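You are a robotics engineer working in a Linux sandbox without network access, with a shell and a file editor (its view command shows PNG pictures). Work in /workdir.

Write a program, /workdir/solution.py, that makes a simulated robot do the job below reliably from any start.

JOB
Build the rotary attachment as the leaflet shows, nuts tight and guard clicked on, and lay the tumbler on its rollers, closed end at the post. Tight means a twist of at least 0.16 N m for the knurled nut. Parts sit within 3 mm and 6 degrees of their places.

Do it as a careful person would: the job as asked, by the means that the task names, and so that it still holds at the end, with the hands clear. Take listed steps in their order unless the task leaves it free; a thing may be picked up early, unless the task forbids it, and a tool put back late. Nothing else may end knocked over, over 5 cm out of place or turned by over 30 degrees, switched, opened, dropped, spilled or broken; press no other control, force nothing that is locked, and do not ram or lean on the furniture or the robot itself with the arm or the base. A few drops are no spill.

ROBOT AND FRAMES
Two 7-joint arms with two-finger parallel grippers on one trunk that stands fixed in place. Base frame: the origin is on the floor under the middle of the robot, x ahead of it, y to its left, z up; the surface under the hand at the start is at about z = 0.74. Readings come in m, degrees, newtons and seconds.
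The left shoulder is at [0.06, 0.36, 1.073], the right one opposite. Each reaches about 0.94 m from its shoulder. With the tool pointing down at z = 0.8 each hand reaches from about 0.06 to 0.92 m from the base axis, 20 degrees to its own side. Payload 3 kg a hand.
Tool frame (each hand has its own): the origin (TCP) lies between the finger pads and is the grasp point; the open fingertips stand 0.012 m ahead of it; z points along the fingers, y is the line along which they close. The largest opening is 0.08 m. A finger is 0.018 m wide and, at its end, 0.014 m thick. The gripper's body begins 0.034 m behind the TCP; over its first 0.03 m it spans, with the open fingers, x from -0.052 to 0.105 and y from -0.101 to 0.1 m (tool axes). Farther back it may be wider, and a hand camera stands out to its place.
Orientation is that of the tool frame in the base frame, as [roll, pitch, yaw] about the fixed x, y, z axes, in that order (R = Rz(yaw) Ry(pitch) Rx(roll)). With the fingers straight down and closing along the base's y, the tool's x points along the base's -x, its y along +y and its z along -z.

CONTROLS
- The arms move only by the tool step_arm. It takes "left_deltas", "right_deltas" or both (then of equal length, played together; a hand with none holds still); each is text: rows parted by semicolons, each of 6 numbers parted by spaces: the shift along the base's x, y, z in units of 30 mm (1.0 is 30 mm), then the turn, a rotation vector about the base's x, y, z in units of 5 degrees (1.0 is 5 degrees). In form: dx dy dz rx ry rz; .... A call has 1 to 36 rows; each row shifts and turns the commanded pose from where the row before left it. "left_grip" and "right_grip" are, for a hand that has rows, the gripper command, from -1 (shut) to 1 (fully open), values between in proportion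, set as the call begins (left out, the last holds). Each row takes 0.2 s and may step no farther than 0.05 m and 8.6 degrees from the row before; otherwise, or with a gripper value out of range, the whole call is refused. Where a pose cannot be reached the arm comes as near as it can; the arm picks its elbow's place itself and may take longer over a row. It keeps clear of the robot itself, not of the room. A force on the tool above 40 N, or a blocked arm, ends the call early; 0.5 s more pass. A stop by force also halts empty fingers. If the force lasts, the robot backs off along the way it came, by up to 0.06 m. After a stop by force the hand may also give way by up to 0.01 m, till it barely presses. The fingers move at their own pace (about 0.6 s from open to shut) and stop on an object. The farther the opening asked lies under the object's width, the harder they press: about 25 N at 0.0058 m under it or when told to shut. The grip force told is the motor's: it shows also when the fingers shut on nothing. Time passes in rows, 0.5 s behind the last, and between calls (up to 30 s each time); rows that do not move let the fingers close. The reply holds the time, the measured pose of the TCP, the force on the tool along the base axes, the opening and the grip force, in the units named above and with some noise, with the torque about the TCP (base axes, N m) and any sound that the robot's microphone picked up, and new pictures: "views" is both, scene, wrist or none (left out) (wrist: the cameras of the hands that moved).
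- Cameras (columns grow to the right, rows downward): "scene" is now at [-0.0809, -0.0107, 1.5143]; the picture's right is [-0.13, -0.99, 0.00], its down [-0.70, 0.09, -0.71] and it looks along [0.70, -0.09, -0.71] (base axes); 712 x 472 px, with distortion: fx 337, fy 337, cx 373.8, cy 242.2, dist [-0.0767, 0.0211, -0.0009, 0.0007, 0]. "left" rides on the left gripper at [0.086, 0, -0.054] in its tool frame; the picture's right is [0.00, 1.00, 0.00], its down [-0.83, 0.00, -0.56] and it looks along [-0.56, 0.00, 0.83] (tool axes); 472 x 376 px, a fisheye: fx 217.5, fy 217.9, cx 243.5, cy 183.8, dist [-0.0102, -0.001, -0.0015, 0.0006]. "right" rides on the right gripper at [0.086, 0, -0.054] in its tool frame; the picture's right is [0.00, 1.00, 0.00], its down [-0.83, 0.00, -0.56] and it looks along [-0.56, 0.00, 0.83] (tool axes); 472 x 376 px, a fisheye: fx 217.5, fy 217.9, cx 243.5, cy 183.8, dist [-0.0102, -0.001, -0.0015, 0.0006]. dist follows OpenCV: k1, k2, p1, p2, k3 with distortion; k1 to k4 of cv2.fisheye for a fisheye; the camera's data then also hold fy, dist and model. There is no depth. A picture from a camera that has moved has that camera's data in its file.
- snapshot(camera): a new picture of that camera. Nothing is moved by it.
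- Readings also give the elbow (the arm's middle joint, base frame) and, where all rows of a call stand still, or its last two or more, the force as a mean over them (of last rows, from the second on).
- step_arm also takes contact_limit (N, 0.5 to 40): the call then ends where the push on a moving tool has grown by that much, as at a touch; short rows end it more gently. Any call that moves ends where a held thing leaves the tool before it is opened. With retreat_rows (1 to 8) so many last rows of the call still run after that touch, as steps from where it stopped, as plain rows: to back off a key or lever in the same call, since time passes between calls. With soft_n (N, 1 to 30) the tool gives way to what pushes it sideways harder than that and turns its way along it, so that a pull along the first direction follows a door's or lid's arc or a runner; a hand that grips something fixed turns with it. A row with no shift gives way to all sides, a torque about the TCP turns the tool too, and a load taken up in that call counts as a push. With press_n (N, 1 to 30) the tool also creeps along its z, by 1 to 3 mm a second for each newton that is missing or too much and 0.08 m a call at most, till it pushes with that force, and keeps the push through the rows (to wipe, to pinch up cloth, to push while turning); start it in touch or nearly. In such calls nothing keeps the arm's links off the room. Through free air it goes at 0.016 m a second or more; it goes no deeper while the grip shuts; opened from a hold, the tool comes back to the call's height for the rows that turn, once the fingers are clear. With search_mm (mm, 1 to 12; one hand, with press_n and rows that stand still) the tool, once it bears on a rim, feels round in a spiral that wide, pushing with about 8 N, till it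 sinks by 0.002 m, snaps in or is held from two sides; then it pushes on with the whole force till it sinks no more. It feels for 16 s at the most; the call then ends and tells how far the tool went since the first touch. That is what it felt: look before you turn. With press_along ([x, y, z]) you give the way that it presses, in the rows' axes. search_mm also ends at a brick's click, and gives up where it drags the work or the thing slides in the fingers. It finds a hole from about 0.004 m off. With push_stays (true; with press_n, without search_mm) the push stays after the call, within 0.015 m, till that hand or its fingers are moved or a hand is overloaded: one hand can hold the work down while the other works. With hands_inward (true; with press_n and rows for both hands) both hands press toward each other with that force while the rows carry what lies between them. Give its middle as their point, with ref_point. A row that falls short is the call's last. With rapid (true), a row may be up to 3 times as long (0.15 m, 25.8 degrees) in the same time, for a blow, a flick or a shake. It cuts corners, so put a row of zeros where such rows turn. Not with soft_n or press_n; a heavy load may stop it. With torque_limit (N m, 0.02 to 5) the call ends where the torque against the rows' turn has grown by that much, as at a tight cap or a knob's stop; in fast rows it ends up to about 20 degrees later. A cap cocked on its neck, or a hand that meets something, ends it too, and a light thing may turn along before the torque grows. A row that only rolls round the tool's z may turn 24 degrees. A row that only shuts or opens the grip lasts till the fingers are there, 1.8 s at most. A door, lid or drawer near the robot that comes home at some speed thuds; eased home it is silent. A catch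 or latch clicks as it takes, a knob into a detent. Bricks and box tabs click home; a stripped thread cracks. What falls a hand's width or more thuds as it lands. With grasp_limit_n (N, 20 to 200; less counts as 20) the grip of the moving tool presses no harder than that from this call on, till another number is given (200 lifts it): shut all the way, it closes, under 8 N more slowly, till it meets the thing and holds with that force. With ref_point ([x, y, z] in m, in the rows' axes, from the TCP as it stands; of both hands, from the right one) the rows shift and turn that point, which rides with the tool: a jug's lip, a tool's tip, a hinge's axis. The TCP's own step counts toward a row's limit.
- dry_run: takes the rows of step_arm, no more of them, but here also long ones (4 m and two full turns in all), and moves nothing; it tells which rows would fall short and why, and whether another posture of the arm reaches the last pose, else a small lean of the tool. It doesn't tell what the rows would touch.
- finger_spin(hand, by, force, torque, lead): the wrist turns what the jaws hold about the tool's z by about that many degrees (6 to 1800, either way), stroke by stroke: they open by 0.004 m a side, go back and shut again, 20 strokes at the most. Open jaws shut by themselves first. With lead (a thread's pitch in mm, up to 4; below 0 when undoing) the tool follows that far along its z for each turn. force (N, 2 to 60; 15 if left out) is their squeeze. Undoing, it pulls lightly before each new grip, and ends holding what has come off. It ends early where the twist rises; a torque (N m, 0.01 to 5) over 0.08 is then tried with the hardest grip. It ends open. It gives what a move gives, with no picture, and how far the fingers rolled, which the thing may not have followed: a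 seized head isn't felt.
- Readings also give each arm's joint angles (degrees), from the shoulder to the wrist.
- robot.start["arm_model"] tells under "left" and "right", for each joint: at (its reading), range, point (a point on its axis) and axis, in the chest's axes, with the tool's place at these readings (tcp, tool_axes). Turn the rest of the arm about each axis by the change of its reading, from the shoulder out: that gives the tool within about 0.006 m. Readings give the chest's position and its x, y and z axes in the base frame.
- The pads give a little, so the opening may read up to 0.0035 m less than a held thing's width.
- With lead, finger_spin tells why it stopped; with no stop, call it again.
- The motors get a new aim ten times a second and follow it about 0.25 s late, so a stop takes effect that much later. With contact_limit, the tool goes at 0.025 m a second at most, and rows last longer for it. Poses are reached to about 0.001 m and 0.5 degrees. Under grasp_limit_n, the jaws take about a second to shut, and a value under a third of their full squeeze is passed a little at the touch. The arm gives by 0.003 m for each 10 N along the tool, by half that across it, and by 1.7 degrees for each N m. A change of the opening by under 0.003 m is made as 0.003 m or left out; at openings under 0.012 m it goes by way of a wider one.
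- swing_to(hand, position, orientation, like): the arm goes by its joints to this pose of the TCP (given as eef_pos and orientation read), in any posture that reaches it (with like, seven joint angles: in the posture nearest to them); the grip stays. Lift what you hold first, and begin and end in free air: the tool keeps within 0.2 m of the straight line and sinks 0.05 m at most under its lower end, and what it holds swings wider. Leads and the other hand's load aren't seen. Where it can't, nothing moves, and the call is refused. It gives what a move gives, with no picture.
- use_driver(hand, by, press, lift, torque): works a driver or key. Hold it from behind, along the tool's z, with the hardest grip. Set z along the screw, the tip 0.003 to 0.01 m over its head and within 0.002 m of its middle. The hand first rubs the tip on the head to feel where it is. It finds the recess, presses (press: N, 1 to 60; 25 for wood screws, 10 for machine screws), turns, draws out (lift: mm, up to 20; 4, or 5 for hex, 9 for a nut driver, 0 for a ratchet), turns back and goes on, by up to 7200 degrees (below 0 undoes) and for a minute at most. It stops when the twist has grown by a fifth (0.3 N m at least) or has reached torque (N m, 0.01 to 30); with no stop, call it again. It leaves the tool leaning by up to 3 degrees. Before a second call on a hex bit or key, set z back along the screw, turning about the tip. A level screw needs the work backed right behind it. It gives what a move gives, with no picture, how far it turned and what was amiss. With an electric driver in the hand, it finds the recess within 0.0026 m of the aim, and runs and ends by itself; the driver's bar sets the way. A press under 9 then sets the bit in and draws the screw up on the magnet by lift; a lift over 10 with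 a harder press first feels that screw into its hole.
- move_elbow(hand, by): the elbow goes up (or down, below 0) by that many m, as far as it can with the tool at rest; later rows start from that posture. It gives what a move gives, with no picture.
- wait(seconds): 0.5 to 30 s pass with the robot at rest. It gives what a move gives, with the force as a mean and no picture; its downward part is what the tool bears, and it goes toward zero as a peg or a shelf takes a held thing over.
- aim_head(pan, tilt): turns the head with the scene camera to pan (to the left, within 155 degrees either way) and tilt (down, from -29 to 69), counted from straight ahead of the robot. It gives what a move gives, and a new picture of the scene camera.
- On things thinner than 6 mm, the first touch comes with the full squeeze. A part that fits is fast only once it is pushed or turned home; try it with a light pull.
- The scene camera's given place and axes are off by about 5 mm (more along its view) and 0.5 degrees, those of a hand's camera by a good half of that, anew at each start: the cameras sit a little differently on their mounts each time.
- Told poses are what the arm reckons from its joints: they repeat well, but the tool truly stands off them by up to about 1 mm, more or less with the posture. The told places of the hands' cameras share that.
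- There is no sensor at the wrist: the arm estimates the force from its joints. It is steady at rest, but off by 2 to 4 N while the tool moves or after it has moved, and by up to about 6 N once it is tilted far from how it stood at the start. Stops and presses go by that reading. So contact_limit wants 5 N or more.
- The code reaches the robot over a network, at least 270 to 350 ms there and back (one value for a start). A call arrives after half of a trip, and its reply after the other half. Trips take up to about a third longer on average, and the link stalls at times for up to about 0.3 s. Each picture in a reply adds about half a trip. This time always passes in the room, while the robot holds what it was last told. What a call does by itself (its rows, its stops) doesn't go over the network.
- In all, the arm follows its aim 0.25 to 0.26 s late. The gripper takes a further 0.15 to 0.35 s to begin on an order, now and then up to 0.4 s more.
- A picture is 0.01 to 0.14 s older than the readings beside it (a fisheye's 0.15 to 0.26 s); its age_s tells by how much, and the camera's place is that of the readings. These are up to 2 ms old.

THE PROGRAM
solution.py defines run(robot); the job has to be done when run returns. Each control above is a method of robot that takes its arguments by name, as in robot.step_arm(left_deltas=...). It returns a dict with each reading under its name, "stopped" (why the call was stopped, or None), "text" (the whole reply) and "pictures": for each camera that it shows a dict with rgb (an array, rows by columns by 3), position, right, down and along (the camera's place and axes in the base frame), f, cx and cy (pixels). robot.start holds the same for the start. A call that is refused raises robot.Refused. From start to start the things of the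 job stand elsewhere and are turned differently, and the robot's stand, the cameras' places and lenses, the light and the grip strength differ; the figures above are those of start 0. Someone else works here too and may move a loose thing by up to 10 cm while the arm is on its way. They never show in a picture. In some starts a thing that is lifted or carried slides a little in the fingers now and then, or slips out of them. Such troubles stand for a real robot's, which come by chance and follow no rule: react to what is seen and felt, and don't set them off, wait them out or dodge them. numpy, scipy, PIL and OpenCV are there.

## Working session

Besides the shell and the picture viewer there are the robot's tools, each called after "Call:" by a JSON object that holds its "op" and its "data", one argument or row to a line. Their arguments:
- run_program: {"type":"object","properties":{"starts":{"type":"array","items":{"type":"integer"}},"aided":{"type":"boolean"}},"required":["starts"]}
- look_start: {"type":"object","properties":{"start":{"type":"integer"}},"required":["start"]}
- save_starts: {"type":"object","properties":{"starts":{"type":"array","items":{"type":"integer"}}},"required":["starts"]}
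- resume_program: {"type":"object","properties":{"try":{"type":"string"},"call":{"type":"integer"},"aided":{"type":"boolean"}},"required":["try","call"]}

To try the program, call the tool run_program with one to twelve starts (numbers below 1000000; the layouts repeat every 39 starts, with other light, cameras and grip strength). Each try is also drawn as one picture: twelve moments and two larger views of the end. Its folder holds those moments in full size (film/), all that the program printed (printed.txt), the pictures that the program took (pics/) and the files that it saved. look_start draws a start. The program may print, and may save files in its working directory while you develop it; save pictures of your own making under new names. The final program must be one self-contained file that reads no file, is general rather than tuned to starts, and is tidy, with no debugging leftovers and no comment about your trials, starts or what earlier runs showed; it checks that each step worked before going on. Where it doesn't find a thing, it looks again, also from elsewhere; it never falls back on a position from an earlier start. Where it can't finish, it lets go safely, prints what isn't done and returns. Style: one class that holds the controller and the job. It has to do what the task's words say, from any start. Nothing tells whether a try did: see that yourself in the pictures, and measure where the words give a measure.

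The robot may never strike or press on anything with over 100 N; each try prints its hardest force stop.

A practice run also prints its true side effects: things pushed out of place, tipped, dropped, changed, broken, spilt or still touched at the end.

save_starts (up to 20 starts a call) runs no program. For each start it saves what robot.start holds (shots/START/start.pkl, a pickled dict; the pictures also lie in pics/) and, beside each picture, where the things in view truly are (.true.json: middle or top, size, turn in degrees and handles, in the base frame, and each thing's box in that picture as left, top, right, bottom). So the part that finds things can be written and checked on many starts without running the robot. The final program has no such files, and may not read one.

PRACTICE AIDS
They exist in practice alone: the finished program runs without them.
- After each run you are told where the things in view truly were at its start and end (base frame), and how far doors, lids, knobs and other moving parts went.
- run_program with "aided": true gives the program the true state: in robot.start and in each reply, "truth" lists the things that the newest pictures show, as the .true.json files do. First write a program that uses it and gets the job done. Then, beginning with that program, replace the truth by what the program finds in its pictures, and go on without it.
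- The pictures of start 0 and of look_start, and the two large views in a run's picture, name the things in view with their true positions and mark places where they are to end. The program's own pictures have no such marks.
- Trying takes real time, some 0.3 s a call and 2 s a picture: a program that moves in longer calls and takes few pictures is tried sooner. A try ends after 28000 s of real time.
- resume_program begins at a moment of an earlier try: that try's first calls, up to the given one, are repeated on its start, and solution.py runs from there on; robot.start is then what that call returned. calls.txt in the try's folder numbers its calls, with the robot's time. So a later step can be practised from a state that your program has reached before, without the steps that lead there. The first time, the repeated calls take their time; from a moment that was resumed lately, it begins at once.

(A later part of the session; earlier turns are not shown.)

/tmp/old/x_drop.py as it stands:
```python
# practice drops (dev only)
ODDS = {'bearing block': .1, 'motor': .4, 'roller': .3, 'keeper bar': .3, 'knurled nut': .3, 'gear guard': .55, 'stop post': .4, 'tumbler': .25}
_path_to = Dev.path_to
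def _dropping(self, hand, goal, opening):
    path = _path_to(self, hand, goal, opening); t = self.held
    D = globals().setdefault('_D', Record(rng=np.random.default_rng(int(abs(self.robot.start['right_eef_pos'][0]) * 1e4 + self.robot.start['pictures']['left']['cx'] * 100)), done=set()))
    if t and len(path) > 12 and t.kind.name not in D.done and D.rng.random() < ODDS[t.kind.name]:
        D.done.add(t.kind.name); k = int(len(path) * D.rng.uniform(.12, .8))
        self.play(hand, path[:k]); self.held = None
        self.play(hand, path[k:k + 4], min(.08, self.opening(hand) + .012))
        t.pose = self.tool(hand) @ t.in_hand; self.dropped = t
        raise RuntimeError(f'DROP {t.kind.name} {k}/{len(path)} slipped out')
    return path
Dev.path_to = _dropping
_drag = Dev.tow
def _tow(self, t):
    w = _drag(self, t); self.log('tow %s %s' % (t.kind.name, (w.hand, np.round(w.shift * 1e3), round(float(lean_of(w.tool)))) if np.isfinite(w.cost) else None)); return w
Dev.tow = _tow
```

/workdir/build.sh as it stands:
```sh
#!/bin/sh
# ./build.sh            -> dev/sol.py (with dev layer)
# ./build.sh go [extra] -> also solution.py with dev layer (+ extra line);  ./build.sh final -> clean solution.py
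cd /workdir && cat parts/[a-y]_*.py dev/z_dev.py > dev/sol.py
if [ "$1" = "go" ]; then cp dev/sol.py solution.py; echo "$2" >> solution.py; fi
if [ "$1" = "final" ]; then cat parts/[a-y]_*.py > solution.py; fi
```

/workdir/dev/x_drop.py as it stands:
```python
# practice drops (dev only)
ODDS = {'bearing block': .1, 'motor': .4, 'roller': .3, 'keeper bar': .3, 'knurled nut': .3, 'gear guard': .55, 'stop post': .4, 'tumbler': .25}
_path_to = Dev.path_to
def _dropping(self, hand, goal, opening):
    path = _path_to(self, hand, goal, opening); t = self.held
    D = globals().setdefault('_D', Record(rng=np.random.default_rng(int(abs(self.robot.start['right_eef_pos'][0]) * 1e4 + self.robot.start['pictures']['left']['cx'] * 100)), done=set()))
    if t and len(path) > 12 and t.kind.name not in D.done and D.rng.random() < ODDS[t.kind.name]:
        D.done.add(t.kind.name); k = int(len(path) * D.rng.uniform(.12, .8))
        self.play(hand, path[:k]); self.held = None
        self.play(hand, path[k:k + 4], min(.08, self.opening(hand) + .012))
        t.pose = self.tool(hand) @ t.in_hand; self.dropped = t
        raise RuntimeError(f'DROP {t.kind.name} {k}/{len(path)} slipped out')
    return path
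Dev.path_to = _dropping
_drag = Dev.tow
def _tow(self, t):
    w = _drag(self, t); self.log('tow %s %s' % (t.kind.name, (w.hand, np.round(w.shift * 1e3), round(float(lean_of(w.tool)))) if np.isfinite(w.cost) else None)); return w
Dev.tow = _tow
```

```bash
cd /workdir; cat parts/[a-y]_*.py | awk '{n=length($0); if(n>140)a++; else if(n>130)b++; else if(n>120)c++; else if (n>110) d++} END{print a,b,c,d}'; cat parts/d_plan.py
```

```text
6 22 68 102
# ----------------------------------------------------------------------------- reach and clearance

DOWN = np.diag([-1.0, 1.0, -1.0])
REACH = 0.709
WRIST_RADIUS = 0.06
AREA = ((0.42, 1.04), (-0.54, 0.58))
MAP_CORNER, MAP_SIZE = np.array([0.3, -0.7]), (850, 1450)
PUT_SPARE = 6 * MM
BACK_OFF = 35 * MM
HOP_COST = 3.5


def pointing(yaw, lean):
    """A tool orientation: straight down with the camera toward the robot, leaned forward, then turned."""
    return rot(Z, yaw) @ rot(Y, -lean) @ DOWN


def posture(hand, tools):
    """For tool poses: the centres of the wrist and of the plate beside it, the wrist's distance from the shoulder and its roll."""
    shoulder = np.array([0.06, 0.36 * HANDS[hand], 1.073])
    along = tools[..., :3, 2]
    flange = tools[..., :3, 3] - 0.21 * along
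    backward = unit(shoulder - flange)
    forearm = backward + 0.5 * Z
    offset = unit(forearm - (forearm * along).sum(-1, keepdims=True) * along)
    wrist = flange + 0.088 * offset
    roll = np.degrees(np.arctan2((offset * tools[..., :3, 1]).sum(-1), (offset * tools[..., :3, 0]).sum(-1)))
    bulges = np.stack([wrist, wrist + 0.08 * HANDS[hand] * np.cross(offset, along)], -2)
    return bulges, np.linalg.norm(wrist - shoulder, axis=-1), (roll * HANDS[hand] + 225) % 360 - 225


def blend(hand, a, b, pace=0.045):
    """Poses that ease from a to b, at most a pace apart, turning the way round that the last joint allows."""
    tilts, yaws = [], []
    for pose in (a, b):
        tilt = swing(-Z, pose[:3, 2])
        upright = tilt.T @ pose[:3, :3]
        yaw = math.degrees(math.atan2(-upright[0, 1], upright[1, 1]))
        heading = math.degrees(math.atan2(pose[1, 3] - 0.36 * HANDS[hand], pose[0, 3] - 0.06))
        expected = heading + posture(hand, pose)[2] * HANDS[hand]
        tilts.append(rotvec(tilt))
        yaws.append(expected + (yaw - expected + 180) % 360 - 180)

    def at(t):
        tilt = cv2.Rodrigues(tilts[0] + t * (tilts[1] - tilts[0]))[0]
        return frame(a[:3, 3] + t * (b[:3, 3] - a[:3, 3]), tilt @ rot(Z, yaws[0] + t * (yaws[1] - yaws[0])) @ DOWN)

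    turn = max(100 * math.degrees(np.linalg.norm(rotvec(at(t + 0.01)[:3, :3] @ at(t)[:3, :3].T))) for t in (0, 0.3, 0.5, 0.7, 1))
    count = math.ceil(1.5 * max(np.linalg.norm(b[:3, 3] - a[:3, 3]) / pace, turn / 8.2, 0.1))
    return [at(t * t * (3 - 2 * t)) for t in np.arange(1, count + 1) / count]


def upward(tool):
    """The direction nearest to straight up in which the pads slide along what they hold."""
    return unit(Z - tool[2, 1] * tool[:3, 1])


def way_out(tool, opening, kind, pose):
    """The direction in which the open fingers get off a thing: up or, from under a part of it, well backward."""
    tips = carry(tool, hand_points(round(opening / MM))[0])
    ways = [unit((1 - back) * upward(tool) - back * tool[:3, 2]) for back in (0, 0.4, 0.7, 1, 1.3)]
    swept = [carry(inverse(pose), tips + np.arange(4, 60, 4)[:, None, None] * MM * way) for way in ways[:-1]]
    rooms = np.minimum([gap(kind.shape, points).min() for points in swept], MM)
    first = np.argmax(rooms > rooms.max() - 2 * MM)
    return ways[first + (first > 0)]


def arch(needs):
    """Heights for the rows of a move that are nowhere under the needs; they rise late and sink early."""
    rows = np.arange(len(needs))
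    heights = (needs - 15 * MM * np.maximum(0, np.abs(rows[:, None] - rows) - 2)).max(1)
    return np.minimum(np.maximum.accumulate(heights), np.maximum.accumulate(heights[::-1])[::-1])


def lifted(pose, height):
    return shifted(pose, (height - pose[2, 3]) * Z)


def widened(heights, radius):
    return cv2.dilate(heights, cv2.getStructuringElement(cv2.MORPH_ELLIPSE, (2 * radius + 1,) * 2))


def relief_of(things, strangers=None):
    """The height map of the table with these things on it."""
    heights = np.full(MAP_SIZE, TABLE, np.float32) if strangers is None else strangers.copy()
    for thing in things:
        key = np.round(thing.pose, 4).tobytes()
        if getattr(thing, 'relief', (None,))[0] != key:
            points = (carry(thing.pose, thing.kind.skin)[:, :2] - MAP_CORNER) / MM
            low = np.clip(points.min(0).astype(int), 0, np.array(MAP_SIZE) - 1)
            high = np.clip(points.max(0).astype(int) + 2, low + 1, MAP_SIZE)
            xs, ys = (MAP_CORNER[i] + np.arange(low[i], high[i]) * MM for i in (0, 1))
            thing.relief = key, low, from_above(thing.kind.shape, thing.pose, xs, ys)[0]
        _, (i, j), relief = thing.relief
        patch = heights[i:i + relief.shape[0], j:j + relief.shape[1]]
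        np.maximum(patch, relief, out=patch)
    return heights


def cleared(strangers, thing):
    """A height map of unknown things, without what has turned out to be this thing."""
    strangers = strangers.copy()
    outline = (carry(thing.pose, thing.kind.skin)[:, 1::-1] - MAP_CORNER[::-1]) / MM
    hull = cv2.convexHull(outline.astype(np.int32))
    cv2.fillConvexPoly(strangers, hull, TABLE)
    cv2.polylines(strangers, [hull], True, TABLE, 36)
    return strangers


def terrain(things, strangers):
    """That height map, widened by several margins, with the reach and the spare opening that plans may use."""
    heights = relief_of(things, strangers)
    near = widened(heights, 5)
    clear = widened(near, 7)
    return Record(bare=heights, close=widened(heights, 2), near=near, clear=clear, far=cv2.dilate(clear, np.ones((85, 85))),
                  slack=0, spare=10 * MM)


def tight(ground, slack=1):
    """The same ground with the least margins that will do."""
    near = ground.near if ground.slack else ground.close
    return Record(**{**vars(ground), 'close': ground.bare, 'near': near, 'slack': slack, 'spare': 4.5 * MM})


def levelled(kind, pose):
    """The nearest pose in which a thing has one of its resting sides down."""
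    up = pose[2, :3]
    if kind.round and abs(up[2]) < 0.7:
        rest = unit(up * [1, 1, 0])
    else:
        rest = np.eye(3)[np.abs(up).argmax()] * np.sign(up[np.abs(up).argmax()])
    return turned(pose, swing(pose[:3, :3] @ rest, Z), carry(pose, kind.middle))


def settled(kind, pose, heights, eye):
    """A pose slid along the line of sight until the thing bears on a height map."""
    points = carry(pose, kind.skin)
    floor = np.min([under(heights, points + 2 * MM * side) for side in (X, -X, Y, -Y)], 0)
    rises = floor - points[:, 2]
    rise = rises[rises < 12 * MM].max(initial=TABLE - points[:, 2].min())
    sight = carry(pose, kind.middle) - eye
    return shifted(pose, rise * sight / sight[2])


def locate(thing, views, others, spans, askew=True):
    """Fits a loose thing to the views: level on what it stands on, or askew if that matches clearly better.

    A single view tells little of depth, so there the thing keeps its height and tilt unless they are clearly wrong.
    """
    kind = thing.kind
    heights, eye = relief_of(others), np.mean([eye_of(view)[:3, 3] for view in views], 0)
    free = Record(kind=kind, pose=thing.pose, quality=0)
    if askew or kind.loose:
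        fit([free], views, others, [ASKEW], spans)
    best = Record(kind=kind, pose=settled(kind, levelled(kind, free.pose), heights, eye) if kind.seats else free.pose)
    fit([best], views, others, [RESTING], spans)
    distance, turn = mismatch(kind, best.pose, free.pose)
    leeway = (5.5 if len(views) > 1 else 12) * MM
    if distance + kind.radius * math.radians(turn) < leeway and turn < 4:
        best.quality = max(best.quality, free.quality - 0.03)
    elif free.quality > best.quality + 0.04:
        best, bearing = free, settled(kind, free.pose, heights, eye)
        sunk = max(0, TABLE - carry(free.pose, kind.skin)[:, 2].min())
        if abs(bearing[2, 3] - free.pose[2, 3]) < leeway / 2 + sunk:
            best.pose = bearing
    if len(views) == 1:
        kept = Record(kind=kind, pose=thing.pose)
        fit([kept], views, others, [RESTING], spans)
        best = kept if kept.quality > best.quality - 0.05 else best
    thing.pose, thing.quality, thing.support = best.pose, best.quality, best.support


def under(layer, points):
    """The values of a map under points."""
    i = np.clip((points[..., 0] - MAP_CORNER[0]) / MM + 0.5, 0, MAP_SIZE[0] - 1).astype(np.int32)
    j = np.clip((points[..., 1] - MAP_CORNER[1]) / MM + 0.5, 0, MAP_SIZE[1] - 1).astype(np.int32)
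    return layer[i, j]


def headroom(heights, points):
    """How far the lowest of each set of points stands above a height map."""
    return (points[..., 2] - under(heights, points)).min(-1)


def spread_over(poses, points):
    """Points carried by each of many poses."""
    poses = np.asarray(poses, np.float32)
    return points.astype(np.float32) @ poses[:, :3, :3].transpose(0, 2, 1) + poses[:, None, :3, 3]


@lru_cache(None)
def hand_points(opening_mm):
    """Points on the fingers at an opening, and points on the rest of the hand."""
    body = np.vstack([skin(HAND_BODY[:-1], 10 * MM), skin(HAND_BODY[-1:], 18 * MM)])
    return skin(fingers(opening_mm * MM), 5.5 * MM), body[gap(HAND_BODY, body) > -MM]


def lowest(tools, opening):
    """The lowest height that the hand needs to itself in each tool pose."""
    tips, body = ((tools[:, 2, :3] @ points.T).min(1) for points in hand_points(round(opening / MM)))
    return tools[:, 2, 3] + np.minimum(tips - MM, body - 3 * MM)


def touching(points, leans):
    """Tool poses in which the tips of the shut fingers rest on one of some points: for each point, each lean and many headings."""
    tips = hand_points(0)[0]
    tools = []
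    for lean, yaw in itertools.product(leans, range(0, 360, 15)):
        spots = tips[tips[:, 2] > 0.011] @ pointing(yaw, lean).T
        tools.append(frame(-spots[spots[:, 2] < spots[:, 2].min() + 0.5 * MM].mean(0), pointing(yaw, lean)))
    return np.array([shifted(tool, point) for point in points for tool in tools])


def lean_of(tools):
    return np.degrees(np.arccos(np.clip(-tools[..., 2, 2], -1, 1)))


def crowding(tools, opening, ground):
    """A cost for how near the hand comes to things in each tool pose; infinite where it would touch."""
    tips, body = hand_points(round(opening / MM))
    tips = spread_over(tools, tips)
    rows = np.nonzero(headroom(ground.close, tips) > (0.8 - ground.slack) * MM)[0]
    tips, body = tips[rows], spread_over(tools[rows], body)
    cost = np.full(len(tools), np.inf)
    cost[rows] = (0.7 * (headroom(ground.near, tips) < 2 * MM) + 0.2 * (headroom(ground.clear, tips) < 2 * MM)
                  + np.clip(1 - headroom(ground.clear, body) / (12 * MM), 0, 1.5))
    cost[rows[headroom(ground.near, body) < (2.5 - 1.5 * ground.slack) * MM]] = np.inf
    return cost


def rate(hand, tools, opening, ground):
    """A cost for each tool pose; infinite where the arm cannot take it or the hand would touch something."""
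    (wrist, stretch, roll), lean = posture(hand, tools), lean_of(tools)
    able = (stretch < REACH + 4 * MM * ground.slack) & (stretch > 0.3) & (np.abs(roll + 45) < 153 + 6 * ground.slack)
    able &= (lean < 68 + 6 * ground.slack) & (headroom(ground.far, wrist) > WRIST_RADIUS)
    cost = np.where(able, (lean / 30) ** 2 + (np.maximum(stretch - 0.68, 0) / 0.02) ** 2 + ((roll + 40) / 190) ** 4, np.inf)
    for rows in np.array_split(np.nonzero(able)[0], able.sum() // 300 + 1):
        cost[rows] += crowding(tools[rows], opening, ground)
    return cost


def grasps_of(kind):
    """The ways to hold a kind of thing: tool poses in its frame, with the widths and costs."""
    if not hasattr(kind, 'grasps'):
        pad = np.array([(x, 0, z) for x in range(-7, 8, 2) for z in range(-4, 11, 2)]) * MM
        found, bulk = [], [solid for solid in kind.shape if solid.half.min() > 0.5 * MM]
        for (point, axis, width, cost), sign in itertools.product(kind.pinches, (1,) if len(kind.turns) > 1 else SIDES):
            tips, body = hand_points(width + 6)
            body = body[body[:, 2] > -0.09]
            for lean, back in itertools.product(np.arange(-180, 180, 7.5), (0, 3, 6, 9)):
                along = rot(axis, lean) @ -(X if axis[2] else Z)
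                tool = frame(np.array(point) * MM - (PAD_CENTRE + back * MM) * along,
                             np.array([np.cross(sign * axis, along), sign * axis, along]).T)
                touch = (gap(bulk, carry(tool, pad + width * MM / 2 * Y)) < 0.5 * MM).mean()
                if touch > 0.14 and all(gap(bulk, carry(tool, points)).min() > room for points, room in ((tips, 1.5 * MM), (body, 3 * MM))):
                    found.append((tool, width * MM, cost + back / 8 + (0.12 / touch) ** 2))
        kind.grasps = Record(**dict(zip(('tool', 'width', 'cost'), map(np.array, zip(*found)))))
    return kind.grasps


def rough_grips(hand, thing, ground, count=10):
    """The best ways to get the pads round a thing, square to its faces or not: (cost, tool pose, width)."""
    kind, points = thing.kind, carry(thing.pose, thing.kind.skin).astype(np.float32)
    turns = [pointing(yaw, lean) @ rot(X, roll) for yaw in range(0, 360, 15) for lean in range(-60, 61, 15)
             for roll in (0, 15, -15, 30, -30)]
    centres = carry(thing.pose, np.unique([kind.middle] + [np.array(pinch[0]) * MM for pinch in kind.pinches], axis=0))
    found = []
    for centre, back in itertools.product(centres, (3 * MM, 8 * MM)):
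        tools = np.array([frame(centre - back * turn[:, 2], turn) for turn in turns], np.float32)
        tools = tools[posture(hand, tools)[1] < REACH + 8 * MM]
        near = points[np.linalg.norm(points - centre, axis=1) < 0.06]
        x, y, z = np.moveaxis((near - tools[:, None, :3, 3]) @ tools[:, :3, :3] - PAD_CENTRE * Z, -1, 0)
        quarters = np.array([(np.abs(x - a) < 4.5 * MM) & (np.abs(z - b) < 4.5 * MM)
                             for a in (4.5 * MM, -4.5 * MM) for b in (4.5 * MM, -4.5 * MM)])
        faces = np.array([np.where(quarters, side * y, -1).max(2) for side in SIDES])
        high, low = faces.max(1)
        uneven = np.minimum(faces.max(1, keepdims=True) - faces, 6 * MM).sum((0, 1)) / (8 * MM)
        tools[:, :3, 3] += ((high - low) / 2)[:, None] * tools[:, :3, 1]
        widths = np.ceil((high + low) / (3 * MM)) * 3 * MM
        for width in np.unique(widths[(widths > 8 * MM) & (widths < 0.07)]):
            rows = np.nonzero((widths == width) & (uneven < 4.5))[0]
            costs = rate(hand, tools[rows], width + 8 * MM, ground) + 2 * uneven[rows] + 4 * np.abs(tools[rows, 2, 1])
            found += [(cost, tools[row].astype(float), float(width)) for cost, row in zip(costs, rows) if cost < np.inf]
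    clear = (grip for grip in sorted(found, key=lambda grip: grip[0])[:400] if gap(kind.shape, carry(
        inverse(thing.pose) @ grip[1], np.vstack(hand_points(round(grip[2] / MM) + 8)))).min() > 1.5 * MM)
    return list(itertools.islice(clear, count))


def squared(kind, grip, width):
    """What a rough grip becomes as the pads turn the thing square to them at some width; None if no faces fit that."""
    pads = carry(grip, PAD_CENTRE * Z)
    axes = [side * axis for _, axis, across, _ in kind.pinches for side in SIDES if -3.5 < width / MM - across < 2.5]
    if kind.round and axes:
        axes = [unit(grip[:3, 1] * [1, 1, 0])]
    if not axes:
        return None
    axis = max(axes, key=lambda axis: axis @ grip[:3, 1])
    centre = np.array(kind.pinches[0][0]) * MM * Z
    return shifted(turned(grip, swing(grip[:3, 1], axis), pads), axis * ((centre - pads) @ axis))


def alike(kind, pose):
    """The poses in which a thing looks the same as in this one."""
    if not kind.round:
        return pose @ kind.turns
    level = math.degrees(math.atan2(pose[2, 1], pose[2, 0])) if abs(pose[2, 2]) < 0.995 else 0
    return np.array([pose @ frame(turn=rot(Z, level + a)) for a in np.arange(0, 360, 15 if abs(pose[2, 2]) > 0.5 else 5)])


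def eased(kind, pose, tools, opening):
    """Ways to let go of a thing so that it comes to rest in a pose, from the tool poses that hold it there; with costs.

    Beside those poses, these are tipped toward upright as far as the thing still falls back onto the
    same side. All are raised a little where the hand would otherwise touch the floor.
    """
    points, core = carry(pose, kind.skin), carry(pose, kind.core)
    floor = points[:, 2].min()
    tools = np.tile(tools, (2, 1, 1))
    along = tools[:, :3, 2]
    foot = unit(along * [1, 1, 0]) @ (points[points[:, 2] < floor + 0.7 * MM] - core).T
    toppling = np.degrees(np.arctan2(np.minimum(foot.max(1), -foot.min(1)), core[2] - floor))
    tip = np.clip(np.minimum(np.maximum(0.6 * toppling, toppling - 12), lean_of(tools) - 20), 0, 48)
    tip[:len(tip) // 2] = 0
    turns = Rotation.from_rotvec(np.radians(tip)[:, None] * unit(np.cross(along, -Z))).as_matrix()
    tools[:, :3, 3] -= core
    tools[:, :3] = turns @ tools[:, :3]
    tools[:, :3, 3] += core
    tools[:, 2, 3] += floor - core[2] - (turns[:, 2] @ (points - core).T).min(1)
    drop = np.clip(floor - lowest(tools, opening), 0, np.where(toppling > 55, 45 * MM, 6 * MM))
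    tools[:, 2, 3] += drop
    return tools, np.where(tip > 0, 1 + tip / 10, 0) + drop / (3 * MM)


def stances(kind, pose, grips, opening, slack, ease):
    """The tool poses in which grips hold a thing over a bare table: the grips' numbers, the poses and their costs."""
    tools = alike(kind, pose)[None] @ grips[:, None]
    rows, tools = np.repeat(np.arange(len(grips)), tools.shape[1]), tools.reshape(-1, 4, 4)
    steep = tools[:, 2, 2] < (0.4 if ease else -0.25)
    if kind.round and not slack:
        steep &= np.abs(tools[:, 2, 1]) < 0.6
    rows, tools, costs = rows[steep], tools[steep], np.zeros(steep.sum())
    if ease and len(rows):
        rows, (tools, costs) = np.tile(rows, 2), eased(kind, pose, tools, opening)
    tilt = np.degrees(np.arcsin(np.clip(np.abs(tools[:, 2, 1]), 0, 1)))
    most = 12 if kind is TUMBLER else 47 if ease else 35 if slack else 8
    fit = (tilt < most) & (tools[:, 2, 2] < -0.25)
    fit[fit] = lowest(tools[fit], opening) > TABLE - (0.1 + 2 * slack) * MM
    return rows[fit], tools[fit], (costs + tilt / 15)[fit]


def holds(hand, kind, poses, grips, widths, spare, ground, known=0, ease=False, tries=None):
    """For poses of a thing that have the same side down, and for each grip: the least cost and the tool pose that has it.

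    Costs known from the other end of the way are added. With tries, only so many likely grips of each width are rated.
    """
    costs, best = np.full((len(poses), len(grips)), np.inf), np.zeros((len(poses), len(grips), 4, 4), np.float32)
    known, highest = known + np.zeros(len(grips)), max(poses, key=lambda pose: pose[2, 3])
    for width in np.unique(widths[np.isfinite(known)]):
        opening, chosen = min(width + spare, 0.08), np.nonzero((widths == width) & np.isfinite(known))[0]
        rows, tools, extra = stances(kind, highest, grips[chosen], opening, ground.slack, ease)
        rows, extra = chosen[rows], extra + known[chosen[rows]]
        sunk = lowest(tools, opening) < carry(highest, kind.skin)[:, 2].min() - 0.3 * MM
        likely = list(dict.fromkeys(rows[np.argsort(extra + (lean_of(tools) / 30) ** 2 + 4 * sunk)]))[:tries]
        rows, tools, extra = (column[np.isin(rows, likely)] for column in (rows, tools, extra))
        placed = (np.array(poses) @ inverse(highest))[:, None] @ tools
        rated = rate(hand, placed.reshape(-1, 4, 4), opening, ground).reshape(len(poses), -1) + extra
        for row in np.unique(rows[np.isfinite(rated).any(0)]):
            mine = np.nonzero(rows == row)[0]
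            choice = np.arange(len(poses)), mine[rated[:, mine].argmin(1)]
            costs[:, row], best[:, row] = rated[choice], placed[choice]
    return costs, best


def hold(hand, kind, pose, grip, opening, ground):
    """The best tool pose that holds a thing in this pose with this grip; None if there is none."""
    for margins in (ground, tight(ground)):
        costs, tools = holds(hand, kind, [pose], grip[None], np.array([opening]), 0, margins)
        if np.isfinite(costs[0, 0]):
            return tools[0, 0]
    return None


def free_spots(kind, up, ground, allowed, dislike, count=14):
    """Poses in which a thing can be set down on bare, level ground, in the least disliked places."""
    upright = abs(up[2]) > 0.9
    yaws = (0,) if upright and kind.round else range(0, 180 if upright and len(kind.turns) == 2 else 360, 30)
    models = np.array([resting(kind, up, yaw, (0, 0, 0)) for yaw in yaws])
    points = spread_over(models, skin(kind.shape, 9 * MM))
    places = np.array(list(itertools.product(np.arange(0.53, 0.92, 0.012), np.arange(-0.4, 0.52, 0.012), [0])))
    places = places[under(allowed, places)]
    chosen, poses = [], []
    for place in places[np.argsort(dislike(places))]:
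        if len(chosen) < count and all(np.linalg.norm(place - other) > 0.04 for other in chosen):
            floor = under(ground.bare, points + place).min(1)
            level = (under(ground.clear, points + place).max(1) < floor + MM) & (floor < TABLE + 0.015)
            level &= under(allowed, points + place).all(1)
            poses += [shifted(model, place + height * Z) for model, height in zip(models[level], floor[level])]
            chosen += [place] * int(level.any())
    return poses


def distance_from(point):
    """A dislike of places that grows with their distance from a point."""
    return lambda places: 3 * np.linalg.norm(places[..., :2] - point[:2], axis=-1)


def grasp_costs(hand, kind, poses, spare, ground, known=0, **options):
    """Costs and tool poses of all the grasps of a kind on a thing in some poses."""
    grasps = grasps_of(kind)
    return holds(hand, kind, poses, grasps.tool, grasps.width, spare, ground, known, **options)


def turning_cost(kind, pose):
    """What it costs to put a thing in straight from a pose: all but the long round ones are stood upright first."""
    return 2 * HOP_COST * (angle(pose[2, :3], Z) > 12 and (kind is NUT or not kind.round))


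def stopovers(kind, ups, finals, ground, allowed, dislike, hops=1, most=np.inf):
    """Where a thing can be set down on its way: for each side that may point up, the best spots and their costs.

    The costs cover all that is left to do, in up to so many hops; finals tells for each hand what each
    grasp costs at the goal.
    """
    sides = [Record(spots=np.array(spots), rest=np.inf, toll=HOP_COST + 3 * (up is not kind.rests[0]) + dislike(np.array(spots)[:, :3, 3]))
             for up in ups if (spots := free_spots(kind, up, ground, allowed, dislike))]
    onward, stops = finals, []
    for hop in range(hops):
        if hop:
            onward = {hand: np.min([(grasp_costs(hand, kind, spots, PUT_SPARE, ground, ease=True)[0] + costs[:, None]).min(0)
                                    for spots, costs in stops], 0) for hand in HANDS}
        stops = []
        for side in sides:
            for hand in HANDS:
                known = onward[hand] + grasps_of(kind).cost + (0 if hop else turning_cost(kind, side.spots[0]))
                side.rest = np.minimum(side.rest, grasp_costs(hand, kind, side.spots, ground.spare, ground, known, tries=12)[0].min(1))
            costs = np.minimum(side.rest, most) + side.toll
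            best = np.argsort(costs)[:min(np.isfinite(costs).sum(), 40 if hop < hops - 1 else 90)]
            stops += [(side.spots[best], costs[best])] * (len(best) > 0)
        if not stops:
            break
    return stops


def cheapest(plans):
    return min(plans, key=lambda plan: plan.cost, default=Record(cost=np.inf))


def dearer(plan, by):
    return Record(**{**vars(plan), 'cost': plan.cost + by})


def in_the_way(plan, height):
    """A map of where something of this height would hinder the hand in a plan's poses."""
    tools, spoiled = np.array(plan.tools), np.zeros(MAP_SIZE, np.uint8)
    points = spread_over(tools, np.vstack(hand_points(round(plan.width / MM) + 10))).reshape(-1, 3)
    for places, room, radius in ((points, 0.015, 20), (posture(plan.hand, tools)[0].reshape(-1, 3), 0.065, 80)):
        for cell in (places[places[:, 2] < height + room, 1::-1] - MAP_CORNER[::-1]) / MM:
            cv2.circle(spoiled, cell.astype(int).tolist(), radius, 1, -1)
    return spoiled > 0


def floor_votes(views, things, points):
    """For each point: how many views see past it at all, and how many see table, bench, tape or anything known."""
    votes = np.zeros(points.shape[:-1] + (5,), int)
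    for view in views:
        if view.floor is None or view.floor[0] != len(things):
            floors = [likeness(view, 'table') > 0.4, likeness(view, 'bench') > 0.4, likeness(view, 'yellow') > 0.3]
            plain = np.max(floors + [covered(view, [(t.kind.shape, t.pose) for t in things], 3)], 0)
            plain = np.maximum(plain, cv2.dilate(floors[2].astype(np.float32), np.ones((5, 5))))
            view.floor = len(things), np.array([open_field(view), *floors, plain], np.float32)
        pixels = project(view, points)
        seen = np.stack([sample(layer, pixels) > 0.5 for layer in view.floor[1]], -1)
        votes += seen & seen[..., :1] & (np.linalg.norm(points - eye_of(view)[:3, 3], axis=-1, keepdims=True) < 0.55)
    return np.moveaxis(votes, -1, 0)


def coarse_grid():
    xs, ys = (MAP_CORNER[i] + np.arange(2, MAP_SIZE[i], 4) * MM for i in (0, 1))
    return np.stack(np.meshgrid(xs, ys, [TABLE], indexing='ij'), -1)[:, :, 0]


def full_size(layer):
    return cv2.resize(layer, MAP_SIZE[::-1], interpolation=cv2.INTER_NEAREST)


def table_outlines(views, home):
    """Two maps: the robot's own desk around y = home, up to the neighbour's tape, and where any table top is."""
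    grid, maps = coarse_grid(), []
    seen, table, bench, tape, _ = floor_votes(views, [], grid)
    for bare, rim in ((table, 11), (table + bench, 3)):
        bare = cv2.morphologyEx((bare > 0.6 * seen).astype(np.uint8), cv2.MORPH_OPEN, np.ones((5, 5)))
        top = np.zeros(bare.shape, np.uint8)
        cv2.fillConvexPoly(top, cv2.convexHull(cv2.findNonZero(bare)), 1)
        maps.append(cv2.erode(top, np.ones((rim, rim))))
    length = np.convolve((tape > 0.5 * seen).sum(0), np.ones(3) / 3, 'same') * 4 * MM
    if length.max() > 0.15:
        border = grid[0, length.argmax(), 1]
        maps[0][(grid[..., 1] - border) * (border - home) > 0] = 0
    return [full_size(layer) > 0 for layer in maps]


def carve(views, things, desk, table_top):
    """A height map of whatever else stands on the table: the space through which the views do not see past.

    On the neighbour's table, whose things are as grey as it is, any doubt counts as an obstacle.
    """
    grid = coarse_grid()
    seen, table, bench, _, plain = floor_votes(views, things, grid)
    inner = cv2.erode(under(table_top, grid).astype(np.uint8), np.ones((11, 1))) > 0
    own = under(desk, grid)
    inner = np.where(own.any(0), own, inner)
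    foreign = inner & ~own.any(0) & (table.sum(0) > bench.sum(0))
    standing = (inner & (seen > 1) & (plain == 0)) | (foreign & (plain < seen))
    standing = cv2.morphologyEx(standing.astype(np.uint8), cv2.MORPH_OPEN, np.ones((3, 3))) > 0
    heights = np.full(standing.shape, TABLE, np.float32)
    for level in np.arange(1, 20) * 0.01:
        heights[standing] = TABLE + level
        seen, *_, plain = floor_votes(views, things, grid[standing] + level * Z)
        standing[standing] = ((seen > 0) & (plain == 0)) | (foreign[standing] & ((level < 0.045) | (plain < 0.5 * seen)))
    return full_size(heights)
```

```bash
cd /workdir && sed -n '/^_drag/,$p' dev/x_drop.py > dev/x_tow.py && ./build.sh go "$(cat dev/x_tow.py)" && rm -rf dev/parts_026 && cp -r parts dev/parts_026
```

```text
(no output)
```

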